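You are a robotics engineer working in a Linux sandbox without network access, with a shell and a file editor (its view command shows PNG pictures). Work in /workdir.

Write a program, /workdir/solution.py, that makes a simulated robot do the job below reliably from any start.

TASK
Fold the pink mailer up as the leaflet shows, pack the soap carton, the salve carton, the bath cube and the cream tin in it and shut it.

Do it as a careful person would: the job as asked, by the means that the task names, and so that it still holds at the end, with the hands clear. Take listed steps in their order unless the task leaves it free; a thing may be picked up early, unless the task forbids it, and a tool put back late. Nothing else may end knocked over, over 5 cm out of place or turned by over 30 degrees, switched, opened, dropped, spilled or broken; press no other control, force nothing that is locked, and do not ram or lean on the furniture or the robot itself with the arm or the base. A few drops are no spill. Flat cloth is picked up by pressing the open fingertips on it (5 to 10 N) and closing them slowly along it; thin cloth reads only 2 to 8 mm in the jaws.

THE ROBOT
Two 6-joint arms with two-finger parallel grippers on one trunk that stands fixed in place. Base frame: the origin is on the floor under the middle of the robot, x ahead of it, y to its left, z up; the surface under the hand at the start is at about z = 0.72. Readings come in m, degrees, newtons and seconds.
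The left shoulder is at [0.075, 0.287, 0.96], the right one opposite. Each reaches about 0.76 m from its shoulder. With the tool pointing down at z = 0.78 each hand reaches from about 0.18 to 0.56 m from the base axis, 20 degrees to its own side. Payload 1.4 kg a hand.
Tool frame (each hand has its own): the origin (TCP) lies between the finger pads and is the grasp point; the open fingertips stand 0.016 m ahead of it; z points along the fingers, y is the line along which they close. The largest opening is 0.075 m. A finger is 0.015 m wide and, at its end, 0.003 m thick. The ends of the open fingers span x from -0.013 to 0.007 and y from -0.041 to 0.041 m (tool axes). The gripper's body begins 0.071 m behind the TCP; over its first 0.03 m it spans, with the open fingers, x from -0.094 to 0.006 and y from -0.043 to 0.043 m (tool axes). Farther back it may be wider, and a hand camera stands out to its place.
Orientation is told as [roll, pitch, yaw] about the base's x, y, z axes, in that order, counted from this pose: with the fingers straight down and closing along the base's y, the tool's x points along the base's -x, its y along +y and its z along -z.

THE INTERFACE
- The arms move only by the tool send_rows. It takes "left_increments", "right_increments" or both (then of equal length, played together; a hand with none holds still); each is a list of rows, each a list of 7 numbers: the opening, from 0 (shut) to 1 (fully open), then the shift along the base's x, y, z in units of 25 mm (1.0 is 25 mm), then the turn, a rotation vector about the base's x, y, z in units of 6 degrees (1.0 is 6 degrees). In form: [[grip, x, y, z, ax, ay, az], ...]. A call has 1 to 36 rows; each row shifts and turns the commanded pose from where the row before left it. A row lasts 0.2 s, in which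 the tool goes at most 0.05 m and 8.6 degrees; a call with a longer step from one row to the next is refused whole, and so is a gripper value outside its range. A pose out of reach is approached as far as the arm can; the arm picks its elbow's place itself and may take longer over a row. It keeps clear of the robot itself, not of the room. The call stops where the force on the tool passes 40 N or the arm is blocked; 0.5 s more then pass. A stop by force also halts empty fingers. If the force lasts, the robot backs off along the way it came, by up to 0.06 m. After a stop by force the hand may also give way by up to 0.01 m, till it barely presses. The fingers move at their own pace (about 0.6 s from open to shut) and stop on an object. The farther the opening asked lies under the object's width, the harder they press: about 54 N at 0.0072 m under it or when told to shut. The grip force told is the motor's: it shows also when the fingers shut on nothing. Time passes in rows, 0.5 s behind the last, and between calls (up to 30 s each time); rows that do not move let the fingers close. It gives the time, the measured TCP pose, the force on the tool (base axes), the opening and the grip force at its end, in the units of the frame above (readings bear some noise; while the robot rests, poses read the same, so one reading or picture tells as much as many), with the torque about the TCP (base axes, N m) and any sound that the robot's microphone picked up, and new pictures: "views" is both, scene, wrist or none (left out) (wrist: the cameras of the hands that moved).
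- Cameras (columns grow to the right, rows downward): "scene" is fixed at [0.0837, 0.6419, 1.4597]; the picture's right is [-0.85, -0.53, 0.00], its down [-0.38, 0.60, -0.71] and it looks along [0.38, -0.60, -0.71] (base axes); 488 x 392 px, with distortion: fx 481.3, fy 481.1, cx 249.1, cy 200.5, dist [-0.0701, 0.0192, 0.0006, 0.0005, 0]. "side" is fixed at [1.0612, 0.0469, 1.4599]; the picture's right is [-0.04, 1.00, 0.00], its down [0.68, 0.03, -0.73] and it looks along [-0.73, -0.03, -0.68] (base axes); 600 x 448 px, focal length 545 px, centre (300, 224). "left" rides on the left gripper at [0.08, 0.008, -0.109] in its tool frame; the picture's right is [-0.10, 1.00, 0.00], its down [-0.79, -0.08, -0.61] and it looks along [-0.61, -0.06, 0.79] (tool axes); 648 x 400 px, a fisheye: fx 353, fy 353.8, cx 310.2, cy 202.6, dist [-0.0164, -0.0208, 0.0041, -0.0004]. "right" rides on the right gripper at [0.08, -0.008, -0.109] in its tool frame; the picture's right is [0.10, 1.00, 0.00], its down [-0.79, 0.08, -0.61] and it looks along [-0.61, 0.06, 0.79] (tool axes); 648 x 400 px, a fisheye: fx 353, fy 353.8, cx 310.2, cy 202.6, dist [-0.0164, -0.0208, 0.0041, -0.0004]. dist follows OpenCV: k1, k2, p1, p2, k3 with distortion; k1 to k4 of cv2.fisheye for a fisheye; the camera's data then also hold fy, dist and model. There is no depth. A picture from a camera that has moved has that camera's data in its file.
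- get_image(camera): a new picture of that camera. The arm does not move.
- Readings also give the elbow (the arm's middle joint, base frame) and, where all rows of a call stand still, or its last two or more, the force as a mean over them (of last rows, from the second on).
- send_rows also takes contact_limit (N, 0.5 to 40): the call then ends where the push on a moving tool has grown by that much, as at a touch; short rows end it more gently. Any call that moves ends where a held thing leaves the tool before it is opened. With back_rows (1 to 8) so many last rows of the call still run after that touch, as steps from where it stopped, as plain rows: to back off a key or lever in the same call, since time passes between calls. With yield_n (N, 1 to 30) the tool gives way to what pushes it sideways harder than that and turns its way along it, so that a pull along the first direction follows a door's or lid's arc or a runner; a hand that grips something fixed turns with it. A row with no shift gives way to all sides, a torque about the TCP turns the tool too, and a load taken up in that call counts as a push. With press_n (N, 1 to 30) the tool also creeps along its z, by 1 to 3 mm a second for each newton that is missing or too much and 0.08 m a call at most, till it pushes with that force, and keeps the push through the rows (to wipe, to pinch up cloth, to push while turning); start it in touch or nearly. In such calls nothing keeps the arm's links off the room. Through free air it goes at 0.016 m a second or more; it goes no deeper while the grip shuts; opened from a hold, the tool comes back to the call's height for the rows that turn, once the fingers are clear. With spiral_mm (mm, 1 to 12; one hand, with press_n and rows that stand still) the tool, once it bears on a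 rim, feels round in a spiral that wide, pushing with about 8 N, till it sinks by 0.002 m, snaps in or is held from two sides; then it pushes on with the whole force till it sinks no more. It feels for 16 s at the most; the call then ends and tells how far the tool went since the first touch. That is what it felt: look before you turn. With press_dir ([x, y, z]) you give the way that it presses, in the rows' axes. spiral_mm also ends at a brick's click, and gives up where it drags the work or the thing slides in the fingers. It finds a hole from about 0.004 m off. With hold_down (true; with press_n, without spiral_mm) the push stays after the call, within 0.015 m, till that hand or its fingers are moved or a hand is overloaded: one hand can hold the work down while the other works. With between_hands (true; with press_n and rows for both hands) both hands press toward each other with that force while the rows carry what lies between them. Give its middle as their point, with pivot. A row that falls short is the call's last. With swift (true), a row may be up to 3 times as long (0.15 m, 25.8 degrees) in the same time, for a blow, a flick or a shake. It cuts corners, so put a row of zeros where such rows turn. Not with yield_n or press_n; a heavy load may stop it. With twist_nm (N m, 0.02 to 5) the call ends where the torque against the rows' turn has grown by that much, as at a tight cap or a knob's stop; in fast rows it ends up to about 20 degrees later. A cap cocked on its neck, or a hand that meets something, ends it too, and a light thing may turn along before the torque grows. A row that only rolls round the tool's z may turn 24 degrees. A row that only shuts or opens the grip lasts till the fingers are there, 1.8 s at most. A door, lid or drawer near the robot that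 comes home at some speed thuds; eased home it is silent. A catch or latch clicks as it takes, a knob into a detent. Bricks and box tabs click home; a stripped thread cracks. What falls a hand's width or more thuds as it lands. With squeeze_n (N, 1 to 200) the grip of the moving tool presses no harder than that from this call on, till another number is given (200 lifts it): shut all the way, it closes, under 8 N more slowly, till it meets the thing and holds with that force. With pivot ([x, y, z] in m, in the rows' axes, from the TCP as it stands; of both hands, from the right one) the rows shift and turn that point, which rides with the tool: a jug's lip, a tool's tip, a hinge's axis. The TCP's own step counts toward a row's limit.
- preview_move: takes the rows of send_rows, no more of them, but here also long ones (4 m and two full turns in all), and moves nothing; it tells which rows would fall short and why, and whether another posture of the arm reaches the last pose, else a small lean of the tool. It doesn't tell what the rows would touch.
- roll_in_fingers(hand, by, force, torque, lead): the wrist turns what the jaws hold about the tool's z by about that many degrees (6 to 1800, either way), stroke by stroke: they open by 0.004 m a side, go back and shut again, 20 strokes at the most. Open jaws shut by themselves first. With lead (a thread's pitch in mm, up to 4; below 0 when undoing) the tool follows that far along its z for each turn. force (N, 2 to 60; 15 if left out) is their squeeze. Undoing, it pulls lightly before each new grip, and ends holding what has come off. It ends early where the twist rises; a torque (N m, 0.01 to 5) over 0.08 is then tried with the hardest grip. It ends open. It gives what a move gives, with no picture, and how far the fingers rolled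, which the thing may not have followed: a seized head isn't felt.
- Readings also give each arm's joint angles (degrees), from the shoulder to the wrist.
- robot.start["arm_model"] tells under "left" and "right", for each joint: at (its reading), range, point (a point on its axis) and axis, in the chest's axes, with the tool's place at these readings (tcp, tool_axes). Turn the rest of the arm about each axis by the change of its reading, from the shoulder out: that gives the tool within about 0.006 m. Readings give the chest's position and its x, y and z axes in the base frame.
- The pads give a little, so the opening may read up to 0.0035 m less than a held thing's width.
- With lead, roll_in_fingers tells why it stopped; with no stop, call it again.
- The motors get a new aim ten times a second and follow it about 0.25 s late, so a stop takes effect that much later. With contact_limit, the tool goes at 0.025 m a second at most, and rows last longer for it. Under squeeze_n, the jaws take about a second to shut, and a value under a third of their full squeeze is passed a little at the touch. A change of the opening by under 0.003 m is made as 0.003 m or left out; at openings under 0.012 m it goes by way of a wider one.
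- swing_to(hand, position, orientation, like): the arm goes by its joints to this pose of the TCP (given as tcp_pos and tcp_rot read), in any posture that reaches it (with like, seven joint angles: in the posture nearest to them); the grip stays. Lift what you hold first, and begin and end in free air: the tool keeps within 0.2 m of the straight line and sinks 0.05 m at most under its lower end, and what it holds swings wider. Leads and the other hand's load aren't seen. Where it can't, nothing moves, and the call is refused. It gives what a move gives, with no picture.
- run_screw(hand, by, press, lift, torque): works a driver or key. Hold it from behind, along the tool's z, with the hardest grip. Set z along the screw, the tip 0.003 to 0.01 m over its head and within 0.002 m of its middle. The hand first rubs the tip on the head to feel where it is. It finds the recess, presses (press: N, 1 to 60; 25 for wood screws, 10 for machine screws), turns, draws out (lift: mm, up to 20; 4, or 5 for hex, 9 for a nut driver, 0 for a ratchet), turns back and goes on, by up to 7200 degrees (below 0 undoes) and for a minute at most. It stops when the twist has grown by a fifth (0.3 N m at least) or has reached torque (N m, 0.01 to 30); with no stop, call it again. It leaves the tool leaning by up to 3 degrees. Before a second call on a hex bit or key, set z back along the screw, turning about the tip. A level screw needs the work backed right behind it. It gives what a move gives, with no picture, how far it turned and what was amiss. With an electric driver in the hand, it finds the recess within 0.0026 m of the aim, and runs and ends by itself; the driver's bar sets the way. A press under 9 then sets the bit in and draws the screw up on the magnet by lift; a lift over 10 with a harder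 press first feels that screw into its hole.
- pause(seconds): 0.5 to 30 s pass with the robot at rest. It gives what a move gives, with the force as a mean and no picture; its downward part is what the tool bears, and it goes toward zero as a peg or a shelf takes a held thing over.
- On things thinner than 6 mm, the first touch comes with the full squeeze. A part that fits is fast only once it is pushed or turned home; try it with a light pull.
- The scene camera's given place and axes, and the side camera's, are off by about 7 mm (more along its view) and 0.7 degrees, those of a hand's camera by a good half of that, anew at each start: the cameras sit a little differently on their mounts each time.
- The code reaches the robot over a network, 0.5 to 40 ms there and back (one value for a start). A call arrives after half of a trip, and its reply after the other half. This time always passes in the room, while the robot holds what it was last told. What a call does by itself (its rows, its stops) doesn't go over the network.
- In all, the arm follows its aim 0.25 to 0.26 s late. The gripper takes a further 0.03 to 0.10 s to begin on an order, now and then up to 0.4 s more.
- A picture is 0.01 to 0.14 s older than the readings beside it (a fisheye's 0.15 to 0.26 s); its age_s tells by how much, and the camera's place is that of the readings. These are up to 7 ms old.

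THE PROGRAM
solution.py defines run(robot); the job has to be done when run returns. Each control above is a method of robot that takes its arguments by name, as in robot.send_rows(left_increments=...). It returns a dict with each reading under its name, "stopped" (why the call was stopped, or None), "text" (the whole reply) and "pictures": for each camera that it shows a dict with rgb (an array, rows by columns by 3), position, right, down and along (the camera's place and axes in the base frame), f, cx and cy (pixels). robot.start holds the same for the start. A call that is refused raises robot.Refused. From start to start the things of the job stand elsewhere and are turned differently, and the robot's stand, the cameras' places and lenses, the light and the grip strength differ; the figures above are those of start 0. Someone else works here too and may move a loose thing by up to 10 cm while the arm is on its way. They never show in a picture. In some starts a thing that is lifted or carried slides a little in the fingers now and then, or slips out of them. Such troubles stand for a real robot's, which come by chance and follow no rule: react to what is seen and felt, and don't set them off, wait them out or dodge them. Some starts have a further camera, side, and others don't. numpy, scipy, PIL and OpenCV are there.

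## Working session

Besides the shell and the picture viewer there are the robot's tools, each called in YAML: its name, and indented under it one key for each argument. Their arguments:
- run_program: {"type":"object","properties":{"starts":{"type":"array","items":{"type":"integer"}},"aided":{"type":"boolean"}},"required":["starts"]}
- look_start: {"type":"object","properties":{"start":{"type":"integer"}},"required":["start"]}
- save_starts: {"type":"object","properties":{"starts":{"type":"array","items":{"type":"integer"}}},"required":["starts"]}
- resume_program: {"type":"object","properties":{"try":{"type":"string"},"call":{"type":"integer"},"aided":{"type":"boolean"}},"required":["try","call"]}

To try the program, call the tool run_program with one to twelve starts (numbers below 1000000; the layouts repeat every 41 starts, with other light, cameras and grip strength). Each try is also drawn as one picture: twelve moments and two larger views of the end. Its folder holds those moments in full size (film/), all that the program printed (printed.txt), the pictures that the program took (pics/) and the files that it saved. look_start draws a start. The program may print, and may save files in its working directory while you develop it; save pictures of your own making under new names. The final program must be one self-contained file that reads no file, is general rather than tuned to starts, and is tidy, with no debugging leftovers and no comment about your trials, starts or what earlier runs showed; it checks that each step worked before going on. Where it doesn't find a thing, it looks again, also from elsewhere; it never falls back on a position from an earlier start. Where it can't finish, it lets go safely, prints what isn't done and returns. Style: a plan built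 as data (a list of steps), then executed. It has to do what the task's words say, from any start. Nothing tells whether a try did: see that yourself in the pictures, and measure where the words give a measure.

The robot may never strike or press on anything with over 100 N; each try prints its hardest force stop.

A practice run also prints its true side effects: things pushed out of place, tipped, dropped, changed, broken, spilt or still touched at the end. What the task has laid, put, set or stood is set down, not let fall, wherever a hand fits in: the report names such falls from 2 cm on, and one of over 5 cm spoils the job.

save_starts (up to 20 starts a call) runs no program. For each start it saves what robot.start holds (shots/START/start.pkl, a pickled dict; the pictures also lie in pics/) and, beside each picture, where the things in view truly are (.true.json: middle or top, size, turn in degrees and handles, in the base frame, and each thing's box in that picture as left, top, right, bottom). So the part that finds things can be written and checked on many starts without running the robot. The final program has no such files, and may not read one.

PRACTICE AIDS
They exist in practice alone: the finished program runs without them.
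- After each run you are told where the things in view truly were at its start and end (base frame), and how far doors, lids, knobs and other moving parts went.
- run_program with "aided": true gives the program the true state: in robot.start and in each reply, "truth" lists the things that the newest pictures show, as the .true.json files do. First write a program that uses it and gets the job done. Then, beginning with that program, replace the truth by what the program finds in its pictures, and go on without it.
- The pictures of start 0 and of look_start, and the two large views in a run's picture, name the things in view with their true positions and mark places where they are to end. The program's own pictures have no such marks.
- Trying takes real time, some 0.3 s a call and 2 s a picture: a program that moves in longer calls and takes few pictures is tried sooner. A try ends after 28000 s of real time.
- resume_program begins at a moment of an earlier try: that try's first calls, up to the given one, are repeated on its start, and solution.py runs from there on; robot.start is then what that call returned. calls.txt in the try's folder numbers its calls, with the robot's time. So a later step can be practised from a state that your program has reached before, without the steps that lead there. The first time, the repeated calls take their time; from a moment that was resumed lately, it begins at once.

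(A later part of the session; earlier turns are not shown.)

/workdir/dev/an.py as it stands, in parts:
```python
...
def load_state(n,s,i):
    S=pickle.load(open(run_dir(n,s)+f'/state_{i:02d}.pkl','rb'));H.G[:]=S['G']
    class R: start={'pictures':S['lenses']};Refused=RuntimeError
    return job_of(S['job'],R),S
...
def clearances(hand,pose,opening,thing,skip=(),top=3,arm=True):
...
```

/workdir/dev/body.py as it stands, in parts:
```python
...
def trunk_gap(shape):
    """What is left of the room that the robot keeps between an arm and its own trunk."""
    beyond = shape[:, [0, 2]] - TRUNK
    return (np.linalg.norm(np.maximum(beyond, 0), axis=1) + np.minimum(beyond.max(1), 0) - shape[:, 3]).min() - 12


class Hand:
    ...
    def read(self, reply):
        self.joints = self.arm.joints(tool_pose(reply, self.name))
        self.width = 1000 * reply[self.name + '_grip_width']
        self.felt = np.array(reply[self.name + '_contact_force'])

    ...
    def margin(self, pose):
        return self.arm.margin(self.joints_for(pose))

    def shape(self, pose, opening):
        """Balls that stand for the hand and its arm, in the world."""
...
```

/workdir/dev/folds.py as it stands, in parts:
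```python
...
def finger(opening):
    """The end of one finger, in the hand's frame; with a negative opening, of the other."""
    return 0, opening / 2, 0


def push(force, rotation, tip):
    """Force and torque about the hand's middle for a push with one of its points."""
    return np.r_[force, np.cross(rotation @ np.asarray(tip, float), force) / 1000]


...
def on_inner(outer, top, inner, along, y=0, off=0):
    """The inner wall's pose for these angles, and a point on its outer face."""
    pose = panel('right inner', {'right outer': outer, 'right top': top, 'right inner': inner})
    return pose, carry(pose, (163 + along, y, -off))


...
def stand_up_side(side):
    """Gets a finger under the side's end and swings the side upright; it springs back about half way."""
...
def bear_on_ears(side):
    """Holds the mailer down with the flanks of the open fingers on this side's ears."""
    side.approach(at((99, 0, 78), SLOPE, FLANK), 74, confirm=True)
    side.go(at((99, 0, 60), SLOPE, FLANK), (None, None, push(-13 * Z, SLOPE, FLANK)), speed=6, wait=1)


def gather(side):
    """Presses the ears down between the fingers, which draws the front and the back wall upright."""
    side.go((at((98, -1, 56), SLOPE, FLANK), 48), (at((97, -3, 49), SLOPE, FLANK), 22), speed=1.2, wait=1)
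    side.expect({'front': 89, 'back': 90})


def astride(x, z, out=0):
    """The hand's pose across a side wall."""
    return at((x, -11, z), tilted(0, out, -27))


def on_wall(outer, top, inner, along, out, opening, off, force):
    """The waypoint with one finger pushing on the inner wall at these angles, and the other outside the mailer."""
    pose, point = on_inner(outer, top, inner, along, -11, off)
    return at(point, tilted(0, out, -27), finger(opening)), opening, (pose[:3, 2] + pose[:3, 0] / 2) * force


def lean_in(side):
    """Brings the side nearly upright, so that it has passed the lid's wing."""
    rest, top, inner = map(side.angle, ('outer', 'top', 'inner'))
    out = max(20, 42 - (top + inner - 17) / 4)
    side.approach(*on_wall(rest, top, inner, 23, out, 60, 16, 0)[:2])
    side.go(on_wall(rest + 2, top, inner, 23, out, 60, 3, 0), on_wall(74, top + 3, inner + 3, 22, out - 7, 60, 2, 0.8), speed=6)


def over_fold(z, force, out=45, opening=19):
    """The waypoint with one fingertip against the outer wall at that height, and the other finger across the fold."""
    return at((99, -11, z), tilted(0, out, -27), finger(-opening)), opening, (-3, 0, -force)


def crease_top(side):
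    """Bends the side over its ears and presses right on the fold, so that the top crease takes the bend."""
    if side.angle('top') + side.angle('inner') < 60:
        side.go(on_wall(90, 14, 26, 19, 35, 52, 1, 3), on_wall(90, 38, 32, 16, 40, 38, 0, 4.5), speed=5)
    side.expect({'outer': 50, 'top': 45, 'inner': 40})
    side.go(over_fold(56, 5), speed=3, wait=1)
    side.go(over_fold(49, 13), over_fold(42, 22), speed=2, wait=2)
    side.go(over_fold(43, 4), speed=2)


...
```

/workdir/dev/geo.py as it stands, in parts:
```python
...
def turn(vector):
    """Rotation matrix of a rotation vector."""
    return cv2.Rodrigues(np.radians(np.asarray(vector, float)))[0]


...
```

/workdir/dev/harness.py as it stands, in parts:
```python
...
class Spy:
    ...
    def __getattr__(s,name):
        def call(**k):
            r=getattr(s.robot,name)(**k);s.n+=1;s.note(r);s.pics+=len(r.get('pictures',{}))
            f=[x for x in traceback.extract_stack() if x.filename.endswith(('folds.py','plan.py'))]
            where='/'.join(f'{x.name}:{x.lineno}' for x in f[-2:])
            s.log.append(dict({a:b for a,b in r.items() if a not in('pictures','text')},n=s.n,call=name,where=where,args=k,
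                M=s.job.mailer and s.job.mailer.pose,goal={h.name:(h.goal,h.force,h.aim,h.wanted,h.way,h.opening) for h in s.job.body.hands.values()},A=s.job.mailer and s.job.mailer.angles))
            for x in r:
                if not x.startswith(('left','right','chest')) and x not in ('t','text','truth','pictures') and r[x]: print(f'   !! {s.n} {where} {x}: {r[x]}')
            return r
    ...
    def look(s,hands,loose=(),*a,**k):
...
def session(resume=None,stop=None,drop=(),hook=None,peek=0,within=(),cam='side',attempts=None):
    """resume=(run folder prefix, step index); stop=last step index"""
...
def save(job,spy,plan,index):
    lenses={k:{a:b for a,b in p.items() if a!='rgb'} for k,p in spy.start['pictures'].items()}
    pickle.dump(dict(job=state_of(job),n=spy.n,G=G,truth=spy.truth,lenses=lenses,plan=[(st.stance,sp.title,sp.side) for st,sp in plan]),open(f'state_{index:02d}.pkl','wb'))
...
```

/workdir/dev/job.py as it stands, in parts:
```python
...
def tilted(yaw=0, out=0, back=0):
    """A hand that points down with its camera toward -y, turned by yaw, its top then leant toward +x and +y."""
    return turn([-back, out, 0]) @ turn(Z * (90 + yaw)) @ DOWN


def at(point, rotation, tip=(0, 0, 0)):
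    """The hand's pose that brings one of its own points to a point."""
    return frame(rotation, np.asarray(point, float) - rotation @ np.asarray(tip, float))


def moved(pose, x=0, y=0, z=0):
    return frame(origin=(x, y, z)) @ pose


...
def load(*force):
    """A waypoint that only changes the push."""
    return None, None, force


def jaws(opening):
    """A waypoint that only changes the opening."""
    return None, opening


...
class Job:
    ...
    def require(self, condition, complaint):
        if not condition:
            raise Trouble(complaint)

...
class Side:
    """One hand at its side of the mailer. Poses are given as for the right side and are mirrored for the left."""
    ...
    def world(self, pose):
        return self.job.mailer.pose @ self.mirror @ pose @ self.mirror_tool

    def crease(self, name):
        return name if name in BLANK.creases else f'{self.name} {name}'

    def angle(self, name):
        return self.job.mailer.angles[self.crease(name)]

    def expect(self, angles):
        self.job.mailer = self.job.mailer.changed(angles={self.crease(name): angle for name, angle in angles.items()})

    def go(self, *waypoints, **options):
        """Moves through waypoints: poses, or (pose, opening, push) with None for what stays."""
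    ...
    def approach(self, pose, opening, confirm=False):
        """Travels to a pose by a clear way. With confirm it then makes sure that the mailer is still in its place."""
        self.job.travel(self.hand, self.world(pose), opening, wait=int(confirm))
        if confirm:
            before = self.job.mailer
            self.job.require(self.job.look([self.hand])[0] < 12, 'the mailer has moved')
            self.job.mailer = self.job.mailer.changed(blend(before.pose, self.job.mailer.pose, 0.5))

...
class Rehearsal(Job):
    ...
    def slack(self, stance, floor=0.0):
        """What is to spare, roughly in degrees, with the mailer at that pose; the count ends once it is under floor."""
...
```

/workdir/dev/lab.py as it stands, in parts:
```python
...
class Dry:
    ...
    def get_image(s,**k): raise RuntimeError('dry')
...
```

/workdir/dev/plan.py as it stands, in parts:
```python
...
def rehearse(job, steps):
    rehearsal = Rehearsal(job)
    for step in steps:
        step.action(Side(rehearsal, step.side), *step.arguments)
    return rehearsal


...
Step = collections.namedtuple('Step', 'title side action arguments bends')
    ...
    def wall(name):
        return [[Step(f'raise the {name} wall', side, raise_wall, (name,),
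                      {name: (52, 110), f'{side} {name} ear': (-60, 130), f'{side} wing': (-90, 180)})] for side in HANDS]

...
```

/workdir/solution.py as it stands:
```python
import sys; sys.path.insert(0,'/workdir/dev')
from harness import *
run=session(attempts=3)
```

```bash
cd /workdir; for r in 097 098 099 100; do echo "== $r"; grep -E "^    [0-9]+ " runs/${r}_start3/out.txt | cut -c5-125 | tail -13; done
```

```text
== 097
371 crease_top:212 5/10 r [ 92.3 -22.2  52.8] w 18.5 N 8 Rinner 36 Rtop 69 Rwing -1 LFear 84
374 crease_top:212 10/10 r [ 93.8 -26.1  43.2] w 18.5 N 48 Rinner 39 Rtop 99
377 crease_top:213 5/5 r [ 91.4 -21.5  50. ] w 17.1 N 41
380 roll_in:218 9/19 r [ 90.7 -19.4  36. ] w 38.9 Rinner 37 Router 88
383 roll_in:218 18/19 r [ 88.5 -22.5   6.6] w 40.3 Rinner 60 front 87
386 roll_in:218 19/19 r [ 88.3 -22.7   6.6] w 40.3
389 roll_in:220 9/10 r [ 95.2 -23.7   8.1] w 9.0 N 50 Rinner 110 Rtop 71 back 92 LBear 84
392 roll_in:220 10/10 r [ 95.2 -23.7   8.1] w 9.0 N 50
398 shut Rtop 70.7 Rinner 109.5 Router 89.9 front 86.8? back 91.5 w 9.0 50 [ 95.2 -23.7   8.1] box [-2. -2. -2.] 0
403 eased Rtop 69.5 Rinner 109.1 Router 89.8 front 86.8? back 91.5 w 12.9 0 [ 94.4 -20.2   9.4] box [-2. -2. -2.] 0
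410 (8, 14) Rtop 69.8 Rinner 110.3 Router 90.0 front 86.8? back 91.5 w 9.2 8 [ 95.4 -23.5   5.3] box [-2. -2. -2.] 0
415 eased Rtop 69.5 Rinner 108.1 Router 89.8 front 86.8? back 91.5 w 11.5 3 [ 94.9 -21.2   6.3] box [-2. -2. -2.] 0
422 (12, 18) Rtop 70.4 Rinner 109.7 Router 90.0 front 86.8? back 91.5 w 9.0 12 [ 96.3 -26.2   3.4] box [-2. -3. -2.] 0
== 098
363 13 Rtop 95.9 Rinner 35.3 Router 88.1 front 80.8? back 65.9? w 19.6 4 [ 93.6 -23.8  48.4] box [-4. -2. -2.] 0
== 099
378 cocked Rtop 69.5 Rinner 108.9 Router 89.9 front 88.2? back 91.5? w 18.2 1 [ 90.9 -17.4  56.6] box [-3. -1. -1.] 0
381 13 Rtop 69.5 Rinner 108.9 Router 89.9 front 88.2? back 91.5? w 19.6 8 [ 92.4 -21.   48.8] box [-3. -1. -1.] 0
384 22 Rtop 69.6 Rinner 108.8 Router 89.8 front 88.2? back 91.5? w 21.0 20 [ 93.4 -25.1  40.9] box [-3. -1. -1.] 0
390 shut Rtop 70.5 Rinner 109.6 Router 89.9 front 88.2? back 91.5 w 8.7 50 [ 97.9 -17.2   5.4] box [ 1. -1. -1.] 0
393 open Rtop 70.4 Rinner 95.4 Router 88.8 front 88.5 back 91.5? w 23.8 0 [ 91.1 -13.6  10.1] box [ 1. -1. -1.] 0
396 cocked Rtop 59.8 Rinner 79.5 Router 85.5 front 88.5? back 91.5? w 20.7 17 [ 95.  -17.1  50.8] box [-0. -1. -1.] 0
399 13 Rtop 59.1 Rinner 80.0 Router 85.4 front 88.5? back 91.5? w 20.7 18 [ 97.1 -18.2  46.8] box [-0. -2. -1.] 0
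402 22 Rtop 61.7 Rinner 76.8 Router 85.4 front 88.5? back 91.5? w 21.6 21 [ 98.9 -22.4  40.5] box [-0. -2. -1.] 0
408 shut Rtop 70.5 Rinner 109.7 Router 89.9 front 88.6? back 91.5 w 8.7 50 [ 97.6 -18.    4.8] box [-0. -1. -1.] 0
411 open Rtop 70.3 Rinner 95.9 Router 88.9 front 88.6 back 91.5? w 23.8 0 [ 91.  -12.7  10.8] box [-0. -1. -1.] 0
414 cocked Rtop 56.6 Rinner 82.8 Router 85.4 front 88.6? back 91.5? w 21.0 19 [ 94.9 -15.9  50.4] box [-0. -1. -1.] 0
419 off Rtop 52.4 Rinner 63.4 Router 51.5 front 84.8 back 79.5 w 17.1 0 [103.4 -11.1  85.1] box [-20.  -3.  -3.] 0
423 free Rtop 52.4 Rinner 63.4 Router 51.5 front 84.8? back 79.5? w 17.1 0 [103.5 -10.6  85.7] box [-20.  -3.  -3.] 0
== 100
364 creased Rtop 98.1 Rinner 35.2 Router 89.5 w 20.7 15 [ 91.  -12.8  48.1] box [-2. -1. -1.] 0
368 shut Rtop 70.5 Rinner 109.6 Router 89.9 w 8.7 50 [ 97.3 -17.9   5.9] box [-0. -2. -1.] 0
371 cocked Rtop 69.5 Rinner 109.0 Router 89.8 w 15.7 0 [ 98.5 -14.4  25.9] box [-0. -2. -1.] 0
374 gripped Rtop 69.2 Rinner 110.8 Router 90.0 w 13.4 8 [ 98.8 -14.5  26. ] box [-0. -2. -1.] 0
377 (-10, 10, 16) Rtop 69.2 Rinner 110.8 Router 90.2 w 14.0 11 [ 99.5 -17.9  16.8] box [-0. -2. -1.] 0
380 cocked Rtop 68.6 Rinner 107.9 Router 90.4 w 15.7 4 [ 95.  -15.3  25.3] box [-1. -1. -1.] 3
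383 gripped Rtop 68.9 Rinner 111.1 Router 90.4 w 12.6 14 [ 96.6 -15.2  25.8] box [-1. -1. -1.] 3
386 (-12, 16, 22) Rtop 73.7 Rinner 106.5 Router 90.4 w 15.1 16 [ 97.5 -24.2   7.2] box [-2. -4. -3.] 0
389 cocked Rtop 77.1 Rinner 102.1 Router 89.7 w 17.9 0 [ 96.4 -14.9  25.3] box [-2. -3. -3.] 2
392 gripped Rtop 76.9 Rinner 103.3 Router 90.4 w 14.3 20 [ 96.  -14.6  26.8] box [-2. -3. -2.] 2
395 (-14, 22, 27) Rtop 78.4 Rinner 101.9 Router 90.4 w 15.4 26 [ 98.8 -23.3  12.6] box [-3. -4. -3.] 0
```

```bash
cd /workdir; ls runs/096_start3 | head -20; for r in 093 094 095 096; do echo "== $r"; grep -E "^    [0-9]+ " runs/${r}_start3/out.txt | cut -c5-135 | tail -5; done
```

```text
calls.txt
film
film.png
log.pkl
looks
out.txt
pics
printed.txt
solution.py
== 093
== 094
== 095
396 (8, 14) Rtop 60.3 Rinner 119.2 Router 90.4 front 84.5? back 91.5? w 9.2 8 [ 98.7 -27.1   3.7] box [ 2. -3. -2.] 0
401 eased Rtop 55.3 Rinner 120.5 Router 90.4 front 84.7 back 91.5? w 12.9 2 [ 97.8 -23.5   5. ] box [ 2. -3. -2.] 0
408 (12, 18) Rtop 60.2 Rinner 119.3 Router 90.4 front 84.7? back 91.5? w 9.0 17 [ 98.5 -28.2   5.4] box [ 2. -3. -2.] 0
413 eased Rtop 57.3 Rinner 118.5 Router 90.2 front 84.8 back 91.5? w 13.2 1 [ 97.3 -24.1   6.8] box [ 2. -3. -2.] 0
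420 (8, 14) Rtop 60.4 Rinner 119.1 Router 90.4 front 84.8? back 91.5? w 9.0 10 [ 98.2 -26.3   7.3] box [ 2. -3. -2.] 0
== 096
381 (40, 19, 0, array([-1.6, -2.4, 26.5])) Rtop 58.9 Rinner 120.6 Router 90.5 front 83.3? back 66.6? w 9.0 33 [106.9  -8.6   5.5] b
386 (40, 25, 0, array([-2.5, -2.4, 30.7])) Rtop 59.3 Rinner 120.2 Router 90.4 front 83.3? back 66.6? w 9.0 34 [110.1 -12.7   0.7] b
392 leant Rtop 57.9 Rinner 120.3 Router 90.4 front 83.3? back 66.6? w 11.5 6 [102.3  15.1  12.7] box [6. 8. 4.] 0
398 (50, 12, 0, array([-2.9, -4.8, 19.4])) Rtop 58.6 Rinner 119.9 Router 90.4 front 83.3? back 66.6? w 11.5 5 [102.8  15.1   8.5] b
403 (50, 19, 0, array([-5.9, -6.8, 33. ])) Rtop 58.5 Rinner 119.6 Router 90.4 front 83.3? back 66.6? w 11.8 5 [105.1  10.8   1.8] b
```

```bash
cd /workdir; cat runs/096_start3/solution.py | cut -c1-220; grep -E "^    [0-9]+ " runs/096_start3/out.txt | cut -c5-175 | head -5;  cat dev/old/* 2>/dev/null | grep -n -i -E "tabs|click|def side|def fold_side|def roll" | head -20; ls dev/old
```

```text
import sys; sys.path.insert(0,'/workdir/dev')
from harness import *
def hook(job,plan,spy):
    side=Side(job,'right');other=side.other
    show=lambda tag:spy.show(tag,side,('top','inner','outer','front','back'))
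    stand_up_side(side);job.look([side.hand], [side.crease('outer')]);bear_on_ears(other);lean_in(side);gather(other)
    roll_in(side)
    show('shut')
    for y,z,lean in ((15,22,40),(28,16,50)):
        if job.body.clicks>1: break
        p=lambda dz:at((95,y,z+dz),tilted(0,0,-lean))
        side.go(load(),jaws(13), wait=2, squeeze_n=200)
        side.go(p(3), speed=5,wait=1);show('leant')
        side.go(jaws(0), wait=4, squeeze_n=6)
        for f in (12,19,25):
            side.go((p(-f/4), None, (0, 0, -f)), speed=1.5, wait=2);show((lean,f,job.body.clicks,side.hand.felt))
run=session(resume=('088_start3',6),hook=hook,attempts=1,within=('roll_in',),cam='scene side')
364 shut Rtop 57.6 Rinner 121.8 Router 90.5 front 83.3? back 66.6? w 8.7 42 [ 99.3 -24.6   5. ] box [ 4. -2. -1.] 0
370 leant Rtop 54.8 Rinner 121.0 Router 90.4 front 83.3? back 66.6? w 13.2 2 [102.9  -2.5  13.7] box [7. 6. 3.] 1
376 (40, 12, 0, array([ 0.6, -2.1, 16.1])) Rtop 58.7 Rinner 120.8 Router 90.5 front 83.3? back 66.6? w 9.0 33 [104.6  -5.5   7.8] box [7. 6. 3.] 0
381 (40, 19, 0, array([-1.6, -2.4, 26.5])) Rtop 58.9 Rinner 120.6 Router 90.5 front 83.3? back 66.6? w 9.0 33 [106.9  -8.6   5.5] box [7. 6. 3.] 0
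386 (40, 25, 0, array([-2.5, -2.4, 30.7])) Rtop 59.3 Rinner 120.2 Router 90.4 front 83.3? back 66.6? w 9.0 34 [110.1 -12.7   0.7] box [7. 6. 3.] 0
body.py
geo.py
kin.py
model.py
```

```bash
cd /workdir/dev; cat > /tmp/t.py <<'E'
from an import *
for n,s in ((102,5),(102,24),(102,2)):
    job,S=load_state(n,s,6)
    for name in HANDS:
        side=Side(job,name);side.expect({'outer':90,'top':70,'inner':110,'front':89,'back':90})
        for lean,y,z in ((52,36,14),(50,34,12),(55,38,18)):
            p=side.world(at((95,y,z),tilted(0,0,-lean)))
            print(s,name,lean,round(side.hand.margin(p)),round(trunk_gap(side.hand.shape(p,9))),clearances(side.hand,p,9,job.mailer,skip=[f'{name} {k}' for k in ('outer','inner','top','front ear','back ear')],top=3))
E
python3 - < /tmp/t.py 2>&1 | cut -c1-170 | sed -n '1,6p;7~3p'; cat /workdir/runs/096_start3/solution.py >/dev/null; grep -n "def roll_in" -A12 /workdir/dev/folds.py | head -3
```

```text
5 left 52 51 60 bottom:7[6, -6, 0, 0] table:9[6, 4, 0, 0] lid:12[-94, -9, -68, 0]
5 left 50 52 60 bottom:5[6, 4, 0, 0] table:7[6, 4, 0, 0] Lwing:10[-94, -9, -68, 0]
5 left 55 50 60 table:8[86, 8, -138, 19] bottom:10[6, 4, 0, 0] back:11[-6, -4, 0, 0]
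5 right 52 41 63 bottom:7[6, 6, 0, 0] table:9[6, 4, 0, 0] lid:12[-94, 9, -68, 0]
5 right 50 42 63 bottom:5[6, -4, 0, 0] table:7[6, 4, 0, 0] Rwing:10[-94, 9, -68, 0]
5 right 55 40 63 table:8[86, -8, -138, 19] bottom:10[6, -4, 0, 0] back:11[-6, 4, 0, 0]
24 left 52 50 60 bottom:7[6, -6, 0, 0] table:9[6, 4, 0, 0] lid:12[-94, -9, -68, 0]
24 right 52 38 61 bottom:7[6, 6, 0, 0] table:9[6, 4, 0, 0] lid:12[-94, 9, -68, 0]
2 left 52 50 64 bottom:7[6, -6, 0, 0] table:9[6, 4, 0, 0] lid:12[-94, -9, -68, 0]
2 right 52 46 63 bottom:7[6, 6, 0, 0] table:9[6, 4, 0, 0] lid:12[-94, 9, -68, 0]
216:def roll_in(side):
217-    """Leads the inner wall down into the tray and squeezes the two walls together."""
218-    side.go(on_wall(90, 96, 38, 20, 25, 34, 0, 2.5), on_wall(90, 98, 44, 33, 6, 46, 0, 2.4), (astride(90, 18), 46, (1.5, 0, -2.5)),
```

```bash
cd /workdir/dev; python3 - <<'E'
s=open('folds.py').read()
s=s.replace("opening, (-3, 0, -force)","opening, (-3 - force / 5, 0, -force)")
open('folds.py','w').write(s)
E
cat > /workdir/solution.py <<'E'
import sys; sys.path.insert(0,'/workdir/dev')
from harness import *
def hook(job,plan,spy):
    side=Side(job,'right');other=side.other
    show=lambda tag:spy.show(tag,side,('top','inner','outer'),cams='scene side')
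    stand_up_side(side);job.look([side.hand], [side.crease('outer')]);bear_on_ears(other);lean_in(side);gather(other)
    side.go(on_wall(90, 14, 26, 19, 35, 52, 1, 3), on_wall(90, 38, 32, 16, 40, 38, 0, 4.5), speed=5);show('bent')
    side.go(on_wall(90, 55, 55, 20, 25, 40, 0, 4), on_wall(90, 65, 77, 33, 6, 46, 0, 2.6), (astride(90, 18), 46, (1.5, 0, -2.5)),
            (astride(86, 11), 40, (1.5, 0, -2)), speed=5, wait=1);show('down')
    side.go((astride(91, 12, 8), 19, (0, 0, -1)), (astride(95, 11, 3), 0, ()), wait=3, speed=1.5, squeeze_n=200);show('shut')
    save(job,spy,plan,99)
    R=tilted(0,0,-52);PALM=(6,0,-86)
    p=lambda y,z:at((95,y,z),R)
    side.go(jaws(15),wait=2);show('open')
    side.go((at((95,10,24),tilted(0,0,-40)),None,(0,1.5,0)),(p(36,24),None,(0,1.5,0)),load(),speed=5,wait=1);show('leant')
    side.go(p(36,16),speed=3,wait=1);show('low')
    side.go(jaws(0),wait=4,squeeze_n=6);show('pinched')
    for f in (10,18,24,30):
        side.go((p(36,12),None,push(-f*Z,R,PALM)),speed=1.5,wait=2);show((f,side.hand.felt.round()))
run=session(resume=('088_start3',6),hook=hook,attempts=1)
E
```

```text
(no output)
```

resume_program:
  try: "088_start3"
  call: 337
  aided: true

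```text
start 3: the program ran to its end; ended at 743 s after 58 calls; force stops 1, the hardest at 40 N; side effects: parcel right inner is still touched; picture: runs/103_start3/film.png
truly, at the start (base frame, m): pink mailer middle [0.449, 0.122, 0.721], turned -95.0 degrees; soap carton middle [0.391, 0.396, 0.73], turned -108.0 degrees; pink mailer inside top [0.453, 0.121, 0.723], turned -95.0 degrees; salve carton middle [0.347, -0.232, 0.73], turned -91.0 degrees; bath cube middle [0.456, 0.406, 0.731], turned -93.0 degrees; cream tin middle [0.476, -0.248, 0.729], turned -112.0 degrees; pink mailer right front ear middle [0.356, 0.011, 0.721], turned to -0.0 degrees (shut 90.0, open 0.0); pink mailer right inner wall middle [0.431, -0.069, 0.721], turned to 0.0 degrees (shut 90.0, open 0.0); pink mailer right wall top middle [0.434, -0.037, 0.721], turned to 0.0 degrees (shut 90.0, open 0.0); pink mailer right outer wall middle [0.437, -0.005, 0.721], turned to -0.0 degrees (shut 90.0, open 0.0); pink mailer right back ear middle [0.519, -0.004, 0.721], turned to 0.0 degrees (shut 90.0, open 0.0); pink mailer front wall middle [0.367, 0.13, 0.721], turned to 0.0 degrees (shut 90.0, open 0.0); pink mailer back wall middle [0.532, 0.114, 0.721], turned to -0.0 degrees (shut 90.0, open 0.0); pink mailer right lid wing middle [0.603, -0.002, 0.721], turned to 0.0 degrees (shut 90.0, open 0.0); pink mailer left front ear middle [0.379, 0.248, 0.721], turned to -0.0 degrees (shut 90.0, open 0.0); pink mailer lid middle [0.613, 0.106, 0.721], turned to -0.0 degrees (shut 90.0, open 0.0)
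truly, at the end (base frame, m): pink mailer middle [0.407, -0.016, 0.721], turned -102.0 degrees; soap carton middle [0.353, 0.423, 0.73], turned -108.0 degrees; pink mailer inside top [0.411, -0.017, 0.723], turned -102.0 degrees; salve carton middle [0.352, -0.366, 0.73], turned -121.0 degrees; bath cube middle [0.456, 0.406, 0.731], turned -93.0 degrees; cream tin middle [0.512, -0.354, 0.729], turned -110.0 degrees; pink mailer right inner wall middle [0.389, -0.099, 0.779], turned to 76.3 degrees (shut 90.0, open 0.0); pink mailer right wall top middle [0.383, -0.128, 0.78], turned to 40.3 degrees (shut 90.0, open 0.0); pink mailer right front ear middle [0.353, -0.104, 0.752], turned to 85.7 degrees (shut 90.0, open 0.0); pink mailer right outer wall middle [0.384, -0.121, 0.749], turned to 72.6 degrees (shut 90.0, open 0.0); pink mailer right back ear middle [0.42, -0.118, 0.752], turned to 85.7 degrees (shut 90.0, open 0.0); pink mailer left lid wing middle [0.498, 0.074, 0.831], turned to 0.1 degrees (shut 90.0, open 0.0); pink mailer right lid wing middle [0.453, -0.137, 0.831], turned to -1.2 degrees (shut 90.0, open 0.0); pink mailer front wall middle [0.35, -0.004, 0.75], turned to 82.0 degrees (shut 90.0, open 0.0); pink mailer back wall middle [0.464, -0.029, 0.75], turned to 81.8 degrees (shut 90.0, open 0.0); pink mailer lid middle [0.475, -0.031, 0.831], turned to -0.6 degrees (shut 90.0, open 0.0)
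truly, parts that move: pink mailer right front ear turns from 90 (shut) to 0 (open) degrees: -0 at the start, -0 to 90.1 on the way, 85.7 at the end; pink mailer right inner wall turns from 90 (shut) to 0 (open) degrees: 0 at the start, 0 to 117.5 on the way, 76.3 at the end; pink mailer right wall top turns from 90 (shut) to 0 (open) degrees: 0 at the start, -0.4 to 70.1 on the way, 40.3 at the end; pink mailer right outer wall turns from 90 (shut) to 0 (open) degrees: -0 at the start, -0 to 90.4 on the way, 72.6 at the end; pink mailer right back ear turns from 90 (shut) to 0 (open) degrees: 0 at the start, 0 to 90 on the way, 85.7 at the end; pink mailer front wall turns from 90 (shut) to 0 (open) degrees: 0 at the start, 0 to 83.7 on the way, 82 at the end; pink mailer back wall turns from 90 (shut) to 0 (open) degrees: -0 at the start, -0 to 81.8 on the way, 81.8 at the end; pink mailer right lid wing turns from 90 (shut) to 0 (open) degrees: 0 at the start, -3.5 to 0 on the way, -1.2 at the end
resumed 088_start3 6
STOPPED a move was stopped: stopped in row 4 (right hand): the force on the tool passed its limit at 40 N (the readings are from after the stop); the commanded pose is now the measured one
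end [6] call 395 t 743 real 146 cpu 3 pics 29
```

```bash
cd /workdir; cut -c1-170 $(ls -d runs/* | tail -1)/out.txt | tail -14
```

```text
    382 (10, array([-5., -5., 18.])) Rtop 64.1 Rinner 115.6 Router 90.4 w 15.1 4 [102.6  29.9  13.5] box [ 5. 15.  7.] 0
    385 (18, array([-7., -7., 29.])) Rtop 64.1 Rinner 115.6 Router 90.4 w 15.1 5 [103.2  29.4  12.3] box [ 5. 15.  7.] 0
    388 (24, array([-6., -7., 32.])) Rtop 64.1 Rinner 115.6 Router 90.4 w 15.1 6 [105.2  26.2   7.1] box [ 5. 15.  7.] 0
   !! 389  stopped: stopped in row 4 (right hand): the force on the tool passed its limit at 40 N (the readings are from after the stop); the commanded pose is now the me
   !! 389  stops so far: 1, the hardest at 40 N
   !! 389  stopped in row 4 (right hand): the force on the tool passed its limit at 40 N (the readings are from after the stop); the commanded pose is now the measured on
STOPPED a move was stopped: stopped in row 4 (right hand): the force on the tool passed its limit at 40 N (the readings are from after the stop); the commanded pose is no
   !! 390  stops so far: 1, the hardest at 40 N
   !! 391  stops so far: 1, the hardest at 40 N
   !! 392  stops so far: 1, the hardest at 40 N
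   !! 393  stops so far: 1, the hardest at 40 N
   !! 394  stops so far: 1, the hardest at 40 N
   !! 395  stops so far: 1, the hardest at 40 N
end [6] call 395 t 743 real 146 cpu 3 pics 29
```

```bash
cd /workdir; cut -c1-170 runs/103_start3/out.txt | sed -n 5,12p; ls runs/103_start3/pics | tail -12; grep -n "stops so far" dev/harness.py; sed -i "s/and x not in ('t','text','truth','pictures') and r\[x\]: print(f'   !! {s.n} {where} {x}: {r\[x\]}')/and x not in ('t','text','truth','pictures','stops so far') and not x.startswith('stopped ') and r[x]: print(f'   !! {s.n} {where} {x}: {str(r[x])[:90]}')/" dev/harness.py; grep -c "stops so far" dev/harness.py
```

```text
    361 bent Rtop 38.2 Rinner 36.8 Router 90.4 w 37.8 0 [ 90.7 -13.9  59.9] box [-1. -2. -1.] 0
    364 down Rtop 68.7 Rinner 89.3 Router 89.6 w 40.3 1 [ 89.8 -18.    5.6] box [-1. -2. -1.] 0
    367 shut Rtop 70.1 Rinner 110.0 Router 89.9 w 8.7 50 [ 97.4 -18.8   6. ] box [-0. -2. -1.] 0
    370 open Rtop 67.2 Rinner 106.8 Router 89.6 w 15.1 1 [ 95.1 -17.9   6.2] box [-0. -2. -1.] 0
    373 leant Rtop 64.4 Rinner 114.0 Router 90.4 w 15.1 2 [101.8  27.6  18.4] box [ 5. 15.  7.] 0
    376 low Rtop 64.2 Rinner 115.4 Router 90.4 w 15.4 2 [102.4  30.6  15.4] box [ 5. 15.  7.] 0
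    379 pinched Rtop 64.2 Rinner 115.6 Router 90.4 w 14.8 4 [102.5  30.7  15.4] box [ 5. 15.  7.] 0
    382 (10, array([-5., -5., 18.])) Rtop 64.1 Rinner 115.6 Router 90.4 w 15.1 4 [102.6  29.9  13.5] box [ 5. 15.  7.] 0
427_scene.json
427_scene.png
428_side.json
428_side.png
430_scene.json
430_scene.png
431_side.json
431_side.png
433_scene.json
433_scene.png
434_side.json
434_side.png
1
```

```bash
cd /workdir/dev; python3 - <<'E'
s=open('folds.py').read()
a=s.index('def astride(');b=s.index('def fold_side')
open('old/side_v1.py','w').write(s[a:b])
s=s[:a]+'''PALM = (6, 0, -86)


def raked(out):
    """A hand that leans far along a side wall, and by that much out over it."""
    return turn(Y * out) @ tilted(0, 0, -52)


def astride(x, z, out=0):
    """The hand's pose across a side wall."""
    return at((x, 35, z), raked(out))


def on_wall(outer, top, inner, along, out, opening, off, force):
    """The waypoint with one finger pushing on the inner wall at these angles, and the other outside the mailer."""
    pose, point = on_inner(outer, top, inner, along, 35, off)
    return at(point, raked(out), finger(opening)), opening, (pose[:3, 2] + pose[:3, 0] / 2) * force


def lean_in(side):
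    """Brings the side nearly upright, so that it has passed the lid's wing."""
    rest, top, inner = map(side.angle, ('outer', 'top', 'inner'))
    out = max(20, 42 - (top + inner - 17) / 4)
    side.approach(*on_wall(rest, top, inner, 23, out, 60, 16, 0)[:2])
    side.go(on_wall(rest + 2, top, inner, 23, out, 60, 3, 0), on_wall(74, top + 3, inner + 3, 22, out - 7, 60, 2, 0.8), speed=6)


def roll_in(side):
    """Bends the side over its ears, leads the inner wall down into the tray and squeezes the two walls together."""
    if side.angle('top') + side.angle('inner') < 60:
        side.go(on_wall(90, 14, 26, 19, 35, 52, 1, 3), on_wall(90, 38, 32, 16, 40, 38, 0, 4.5), speed=5)
    side.expect({'outer': 50, 'top': 35, 'inner': 50})
    side.go(on_wall(90, 55, 55, 20, 25, 40, 0, 4), on_wall(90, 65, 77, 28, 6, 44, 0, 2.6), (astride(88, 32), 36, (1.5, 0, -2)),
            speed=5, wait=1)
    side.go((astride(92, 32, 3), 19, (0, 0, -1)), (astride(95, 32), 0, ()), wait=3, speed=1.5, squeeze_n=200)


def press_tabs(side, clicks):
    side.job.require(side.job.body.clicks > clicks, 'the tabs do not click')


'''+s[b:]
s=s.replace("    crease_top(side)\n","")
open('folds.py','w').write(s)
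E
cat > /workdir/solution.py <<'E'
import sys; sys.path.insert(0,'/workdir/dev')
from harness import *
def hook(job,plan,spy):
    side=Side(job,'right');other=side.other
    show=lambda tag:spy.show(tag,side,('top','inner','outer','front','back'),cams='scene side')
    stand_up_side(side);job.look([side.hand], [side.crease('outer')]);bear_on_ears(other);lean_in(side);show('lean');gather(other);show('gather')
    roll_in(side);show('shut')
    side.go(jaws(14),wait=2);show('open')
    for z in (26,20,14):
        side.go(astride(95,z),speed=3,wait=1);show((z,side.hand.felt.round()))
    side.go(jaws(0),wait=4,squeeze_n=7);show('pinched')
    for f in (8,16,22):
        side.go((astride(95,12),None,push(-f*Z,raked(0),PALM)),speed=1.5,wait=2);show((f,side.hand.felt.round()))
    spy.get_image(camera='right')
run=session(resume=('088_start3',6),hook=hook,attempts=1,peek=9,within=('roll_in',),cam='scene side')
E
cat > /tmp/t.py <<'E'
from an import *
job,S=load_state(88,3,6)
st=Step('x','right',fold_side,(),{});r=rehearse(job,[st]);print(r.slack(job.mailer.pose))
r=rehearse(r,[st._replace(side='left')]);print(r.slack(job.mailer.pose))
E
python3 - < /tmp/t.py
```

```text
14.447964658342983
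10.182068200677861
```

resume_program:
  try: "088_start3"
  call: 337
  aided: true

```text
start 3: the program ran to its end; ended at 734 s after 67 calls; force stops 0; side effects: parcel right side is still touched; parcel right inner is still touched; parcel left back ear is still touched; parcel right roll is still touched; picture: runs/104_start3/film.png
truly, at the start (base frame, m): pink mailer middle [0.449, 0.122, 0.721], turned -95.0 degrees; soap carton middle [0.391, 0.396, 0.73], turned -108.0 degrees; pink mailer inside top [0.453, 0.121, 0.723], turned -95.0 degrees; salve carton middle [0.347, -0.232, 0.73], turned -91.0 degrees; bath cube middle [0.456, 0.406, 0.731], turned -93.0 degrees; cream tin middle [0.476, -0.248, 0.729], turned -112.0 degrees; pink mailer right front ear middle [0.356, 0.011, 0.721], turned to -0.0 degrees (shut 90.0, open 0.0); pink mailer right inner wall middle [0.431, -0.069, 0.721], turned to 0.0 degrees (shut 90.0, open 0.0); pink mailer right wall top middle [0.434, -0.037, 0.721], turned to 0.0 degrees (shut 90.0, open 0.0); pink mailer right outer wall middle [0.437, -0.005, 0.721], turned to -0.0 degrees (shut 90.0, open 0.0); pink mailer right back ear middle [0.519, -0.004, 0.721], turned to 0.0 degrees (shut 90.0, open 0.0); pink mailer front wall middle [0.367, 0.13, 0.721], turned to 0.0 degrees (shut 90.0, open 0.0); pink mailer back wall middle [0.532, 0.114, 0.721], turned to -0.0 degrees (shut 90.0, open 0.0); pink mailer right lid wing middle [0.603, -0.002, 0.721], turned to 0.0 degrees (shut 90.0, open 0.0); pink mailer left front ear middle [0.379, 0.248, 0.721], turned to -0.0 degrees (shut 90.0, open 0.0); pink mailer lid middle [0.613, 0.106, 0.721], turned to -0.0 degrees (shut 90.0,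 open 0.0)
truly, at the end (base frame, m): pink mailer middle [0.422, -0.007, 0.721], turned -92.0 degrees; soap carton middle [0.353, 0.423, 0.73], turned -108.0 degrees; pink mailer inside top [0.426, -0.007, 0.723], turned -92.0 degrees; salve carton middle [0.352, -0.366, 0.73], turned -121.0 degrees; bath cube middle [0.456, 0.406, 0.731], turned -93.0 degrees; cream tin middle [0.512, -0.354, 0.729], turned -110.0 degrees; pink mailer right back ear middle [0.449, -0.103, 0.748], turned to 89.9 degrees (shut 90.0, open 0.0); pink mailer right outer wall middle [0.419, -0.105, 0.751], turned to 90.4 degrees (shut 90.0, open 0.0); pink mailer right inner wall middle [0.419, -0.099, 0.754], turned to 119.6 degrees (shut 90.0, open 0.0); pink mailer right wall top middle [0.419, -0.102, 0.781], turned to 60.0 degrees (shut 90.0, open 0.0); pink mailer left back ear middle [0.454, 0.091, 0.748], turned to 81.5 degrees (shut 90.0, open 0.0); pink mailer left front ear middle [0.391, 0.092, 0.752], turned to 81.9 degrees (shut 90.0, open 0.0); pink mailer right front ear middle [0.386, -0.101, 0.752], turned to 90.0 degrees (shut 90.0, open 0.0); pink mailer left lid wing middle [0.477, 0.1, 0.833], turned to 0.1 degrees (shut 90.0, open 0.0); pink mailer left outer wall middle [0.425, 0.12, 0.722], turned to 0.2 degrees (shut 90.0, open 0.0); pink mailer right lid wing middle [0.472, -0.117, 0.833], turned to -1.4 degrees (shut 90.0, open 0.0)
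truly, parts that move: pink mailer right front ear turns from 90 (shut) to 0 (open) degrees: -0 at the start, -0 to 90.2 on the way, 90 at the end; pink mailer right inner wall turns from 90 (shut) to 0 (open) degrees: 0 at the start, 0 to 136.5 on the way, 119.6 at the end; pink mailer right wall top turns from 90 (shut) to 0 (open) degrees: 0 at the start, -0.4 to 60 on the way, 60 at the end; pink mailer right outer wall turns from 90 (shut) to 0 (open) degrees: -0 at the start, -0 to 90.6 on the way, 90.4 at the end; pink mailer right back ear turns from 90 (shut) to 0 (open) degrees: 0 at the start, 0 to 90 on the way, 89.9 at the end; pink mailer front wall turns from 90 (shut) to 0 (open) degrees: 0 at the start, 0 to 79 on the way, 79 at the end; pink mailer back wall turns from 90 (shut) to 0 (open) degrees: -0 at the start, -0 to 68.6 on the way, 65.4 at the end; pink mailer right lid wing turns from 90 (shut) to 0 (open) degrees: 0 at the start, -4.3 to 0 on the way, -1.4 at the end
resumed 088_start3 6
end [6] call 404 t 734 real 150 cpu 3 pics 42
```

```bash
cd /workdir; cut -c1-170 $(ls -d runs/* | tail -1)/out.txt | tail -n +5
```

```text
    359 lean Rtop 2.2 Rinner 16.2 Router 78.8 front 79.0? back 65.4? w 59.9 0 [138.7  33.2  71.1] box [-1. -1. -0.] 1
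    362 gather Rtop 2.3 Rinner 16.4 Router 79.0 front 79.0? back 65.4? w 59.9 0 [138.4  33.3  71.1] box [-1. -1. -1.] 0
    363 roll_in:212 9/11 r [89.3 34.  72.2] w 44.8 RFear 89 Rinner 48 Rtop 15 Router 88 RBear 89 front 79 back 65 Rwing -4 LFear 82 Linner 13 LBear 78
    366 roll_in:212 11/11 r [87.6 34.3 65.5] w 38.4 Rinner 57 Router 90
    369 roll_in:214 9/15 r [92.6 33.6 41.6] w 41.4 Rinner 119
    372 roll_in:214 15/15 r [90.5 31.5 28.4] w 35.6 Rinner 136 Rtop 11
    375 roll_in:216 8/8 r [96.2 30.3 28.3] w 8.4 N 36 Rinner 124 Rtop 55 LBear 80
    379 shut Rtop 55.1 Rinner 123.8 Router 90.6 front 79.0? back 65.4? w 8.4 36 [96.2 30.3 28.3] box [-1. -1. -1.] 0
    382 open Rtop 49.7 Rinner 121.9 Router 90.4 front 79.0? back 65.4? w 13.7 1 [94.7 30.9 28.9] box [-1. -1. -1.] 0
    385 (26, array([-2., -2.,  4.])) Rtop 49.4 Rinner 122.4 Router 90.4 front 79.0? back 65.4? w 14.0 2 [94.5 32.  27.1] box [-1. -1. -1.] 0
    388 (20, array([-2., -1.,  4.])) Rtop 49.4 Rinner 123.0 Router 90.4 front 79.0? back 65.4? w 14.0 2 [95.  34.5 22.8] box [-1. -1. -1.] 0
    391 (14, array([-4., -2.,  9.])) Rtop 50.1 Rinner 122.5 Router 90.4 front 79.0? back 65.4? w 14.0 2 [95.5 35.7 21.3] box [-1. -1. -1.] 0
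    394 pinched Rtop 57.6 Rinner 121.8 Router 90.5 front 79.0? back 65.4? w 8.4 25 [96.6 35.3 20.9] box [-1. -1. -1.] 0
    397 (8, array([-3., -1., 17.])) Rtop 58.4 Rinner 121.0 Router 90.5 front 79.0? back 65.4? w 8.4 26 [97.3 34.5 19.6] box [-1. -1. -1.] 0
    400 (16, array([-6., -2., 26.])) Rtop 59.3 Rinner 120.2 Router 90.4 front 79.0? back 65.4? w 8.4 26 [97.9 33.7 18.5] box [-1. -1. -1.] 0
    403 (22, array([-6., -2., 30.])) Rtop 60.0 Rinner 119.6 Router 90.4 front 79.0? back 65.4? w 8.7 26 [100.2  30.8  13. ] box [-1. -1. -1.] 0
end [6] call 404 t 734 real 150 cpu 3 pics 42
```

```bash
cd /workdir; cat > /workdir/solution.py <<'E'
import sys; sys.path.insert(0,'/workdir/dev')
from harness import *
def hook(job,plan,spy):
    side=Side(job,'right');other=side.other
    show=lambda tag:spy.show(tag,side,('top','inner','outer'),cams='scene side')
    stand_up_side(side);job.look([side.hand], [side.crease('outer')]);bear_on_ears(other);lean_in(side);gather(other)
    roll_in(side);show('shut')
    side.go(jaws(13),wait=2)
    for z,f in ((18,3),(14,6),(12,11),(11,16)):
        side.go((astride(95,z),None,push(-f*Z,raked(0),PALM)),speed=2,wait=2);show((f,side.hand.felt.round()))
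    side.go(jaws(0),wait=4,squeeze_n=9);show('pinched')
    for f in (20,24):
        side.go((astride(95,10),None,push(-f*Z,raked(0),PALM)),speed=1.5,wait=2);show((f,side.hand.felt.round()))
    spy.get_image(camera='right');spy.get_image(camera='left')
run=session(resume=('088_start3',6),hook=hook,attempts=1)
E
```

```text
(no output)
```

resume_program:
  try: "088_start3"
  call: 337
  aided: true

```text
start 3: the program ran to its end; ended at 733 s after 50 calls; force stops 0; side effects: parcel right side is still touched; parcel right inner is still touched; parcel left front ear is still touched; parcel left back ear is still touched; parcel right roll is still touched; picture: runs/105_start3/film.png
truly, at the start (base frame, m): pink mailer middle [0.449, 0.122, 0.721], turned -95.0 degrees; soap carton middle [0.391, 0.396, 0.73], turned -108.0 degrees; pink mailer inside top [0.453, 0.121, 0.723], turned -95.0 degrees; salve carton middle [0.347, -0.232, 0.73], turned -91.0 degrees; bath cube middle [0.456, 0.406, 0.731], turned -93.0 degrees; cream tin middle [0.476, -0.248, 0.729], turned -112.0 degrees; pink mailer right front ear middle [0.356, 0.011, 0.721], turned to -0.0 degrees (shut 90.0, open 0.0); pink mailer right inner wall middle [0.431, -0.069, 0.721], turned to 0.0 degrees (shut 90.0, open 0.0); pink mailer right wall top middle [0.434, -0.037, 0.721], turned to 0.0 degrees (shut 90.0, open 0.0); pink mailer right outer wall middle [0.437, -0.005, 0.721], turned to -0.0 degrees (shut 90.0, open 0.0); pink mailer right back ear middle [0.519, -0.004, 0.721], turned to 0.0 degrees (shut 90.0, open 0.0); pink mailer front wall middle [0.367, 0.13, 0.721], turned to 0.0 degrees (shut 90.0, open 0.0); pink mailer back wall middle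 [0.532, 0.114, 0.721], turned to -0.0 degrees (shut 90.0, open 0.0); pink mailer right lid wing middle [0.603, -0.002, 0.721], turned to 0.0 degrees (shut 90.0, open 0.0); pink mailer left front ear middle [0.379, 0.248, 0.721], turned to -0.0 degrees (shut 90.0, open 0.0); pink mailer lid middle [0.613, 0.106, 0.721], turned to -0.0 degrees (shut 90.0, open 0.0)
truly, at the end (base frame, m): pink mailer middle [0.422, -0.007, 0.721], turned -91.0 degrees; soap carton middle [0.353, 0.423, 0.73], turned -108.0 degrees; pink mailer inside top [0.426, -0.008, 0.723], turned -91.0 degrees; salve carton middle [0.352, -0.366, 0.73], turned -121.0 degrees; bath cube middle [0.456, 0.406, 0.731], turned -93.0 degrees; cream tin middle [0.512, -0.354, 0.729], turned -110.0 degrees; pink mailer right back ear middle [0.45, -0.103, 0.749], turned to 89.5 degrees (shut 90.0, open 0.0); pink mailer right outer wall middle [0.42, -0.106, 0.751], turned to 89.9 degrees (shut 90.0, open 0.0); pink mailer right inner wall middle [0.42, -0.098, 0.753], turned to 108.0 degrees (shut 90.0, open 0.0); pink mailer right wall top middle [0.42, -0.102, 0.781], turned to 69.7 degrees (shut 90.0, open 0.0); pink mailer left back ear middle [0.454, 0.09, 0.749], turned to 81.4 degrees (shut 90.0, open 0.0); pink mailer left front ear middle [0.391, 0.091, 0.751], turned to 82.7 degrees (shut 90.0, open 0.0); pink mailer right front ear middle [0.387, -0.102, 0.751], turned to 89.5 degrees (shut 90.0, open 0.0); pink mailer left lid wing middle [0.477, 0.1, 0.833], turned to 0.1 degrees (shut 90.0, open 0.0); pink mailer left outer wall middle [0.425, 0.12, 0.722], turned to 0.2 degrees (shut 90.0, open 0.0); pink mailer right lid wing middle [0.473, -0.117, 0.833], turned to -1.4 degrees (shut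 90.0, open 0.0)
truly, parts that move: pink mailer right front ear turns from 90 (shut) to 0 (open) degrees: -0 at the start, -0 to 90.2 on the way, 89.5 at the end; pink mailer right inner wall turns from 90 (shut) to 0 (open) degrees: 0 at the start, 0 to 137.7 on the way, 108 at the end; pink mailer right wall top turns from 90 (shut) to 0 (open) degrees: 0 at the start, -0.4 to 69.7 on the way, 69.7 at the end; pink mailer right outer wall turns from 90 (shut) to 0 (open) degrees: -0 at the start, -0 to 90.6 on the way, 89.9 at the end; pink mailer right back ear turns from 90 (shut) to 0 (open) degrees: 0 at the start, 0 to 90 on the way, 89.5 at the end; pink mailer front wall turns from 90 (shut) to 0 (open) degrees: 0 at the start, 0 to 78 on the way, 78 at the end; pink mailer back wall turns from 90 (shut) to 0 (open) degrees: -0 at the start, -0 to 68.6 on the way, 65.6 at the end; pink mailer right lid wing turns from 90 (shut) to 0 (open) degrees: 0 at the start, -4.1 to 0 on the way, -1.4 at the end
resumed 088_start3 6
end [6] call 387 t 733 real 119 cpu 2 pics 27
```

```bash
cd /workdir; cut -c1-170 $(ls -d runs/* | tail -1)/out.txt | tail -n +5
```

```text
    363 shut Rtop 54.2 Rinner 124.3 Router 90.6 w 8.7 35 [96.3 29.7 28.2] box [-0. -0. -1.] 0
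    367 (3, array([-2., -2.,  6.])) Rtop 53.9 Rinner 122.0 Router 90.4 w 11.5 4 [95.7 33.7 21.2] box [-0. -0. -0.] 0
    370 (6, array([-6., -1., 14.])) Rtop 55.3 Rinner 121.0 Router 90.4 w 11.5 4 [96.5 33.6 19.8] box [-0. -0. -0.] 0
    373 (11, array([-5., -2., 18.])) Rtop 68.5 Rinner 108.9 Router 90.0 w 11.8 1 [98.  34.3 18.8] box [-0. -0. -0.] 0
    376 (16, array([-7., -3., 26.])) Rtop 69.5 Rinner 107.9 Router 89.9 w 11.8 3 [98.4 33.6 17.8] box [-0. -0. -0.] 0
    379 pinched Rtop 69.6 Rinner 108.0 Router 89.9 w 11.2 7 [98.7 33.7 17.8] box [-0. -0. -0.] 0
    382 (20, array([-8., -4., 31.])) Rtop 69.6 Rinner 108.0 Router 89.9 w 11.2 7 [100.8  31.3  13.2] box [-0. -0. -0.] 0
    385 (24, array([-7., -5., 33.])) Rtop 69.7 Rinner 108.0 Router 89.9 w 11.2 7 [101.4  30.4  11.9] box [-0. -0. -0.] 0
end [6] call 387 t 733 real 119 cpu 2 pics 27
```

```bash
cd /workdir/dev; python3 - <<'E'
s=open('folds.py').read()
a=s.index('def roll_in(');b=s.index('def fold_side')
s=s[:a]+'''def palm_down(side, x, most, inward=0):
    """Presses on the fold with the palm that hard, or as hard as the arm may, and eases off again."""
    def bearing(force):
        return astride(x, 17), None, push(-force * Z - inward * X, raked(0), PALM)

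    for force in range(most - 12, most + 1, 3):
        side.go(bearing(force), speed=2, wait=1)
        if np.linalg.norm(side.hand.felt) > 32:
            break
    side.go(bearing(force), bearing(force), bearing(3), wait=1)


def roll_in(side):
    """Bends the side over its ears, creases its top and leads the inner wall down into the tray."""
    if side.angle('top') + side.angle('inner') < 60:
        side.go(on_wall(90, 14, 26, 15, 35, 52, 1, 3), on_wall(90, 38, 32, 12, 40, 38, 0, 4.5), speed=5)
    side.expect({'outer': 50, 'top': 40, 'inner': 50})
    side.go(on_wall(90, 55, 45, 16, 25, 38, 0, 4), on_wall(90, 65, 60, 28, 6, 42, 0, 2.6), (astride(79, 24), 42, (-1, 0, -3)), speed=5)
    palm_down(side, 78, 20, inward=2)
    side.go((astride(84, 24), 34, (1, 0, -1)), (astride(92, 24), 17, (0, 0, -1)), (astride(95, 22), 0, ()),
            wait=3, speed=2, squeeze_n=200)
    side.job.require(6 < side.hand.width < 11.5, 'the side wall does not close')


def press_tabs(side, clicks):
    """Holds the inner wall's tabs over their slots with a light pinch and presses them home."""
    for squeeze in (8, 10, 8, 13):
        if side.job.body.clicks < clicks + 2:
            side.go((astride(95, 23), 15, ()), wait=2, squeeze_n=200)
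            side.go(jaws(0), wait=4, squeeze_n=squeeze)
            palm_down(side, 95, 27)
    side.job.require(side.job.body.clicks > clicks, 'the tabs do not click')
    side.expect({'outer': 90, 'top': 90, 'inner': 90})
    side.go((astride(95, 21), 18, ()), wait=2, squeeze_n=200)
    palm_down(side, 95, 24)
    side.go((astride(95, 24), 24, ()), moved(astride(95, 80), y=-25), speed=10)


'''+s[b:]
open('folds.py','w').write(s)
E
cat > /workdir/solution.py <<'E'
import sys; sys.path.insert(0,'/workdir/dev')
from harness import *
import folds as F
def watch(name):
    f=getattr(F,name)
    def g(side,*a,**k):
        spy=side.job.robot
        if side.job.rehearsing: return f(side,*a,**k)
        spy.show('>'+name,side,('top','inner','outer'),cams='scene side')
        try: return f(side,*a,**k)
        finally: spy.show(('<',spy.log[-2].get(side.name+'_contact_force')),side,('top','inner','outer'),cams='scene side')
    setattr(F,name,g)
watch('palm_down')
run=session(resume=('088_start3',6),stop=7,attempts=1)
E
```

```text
(no output)
```

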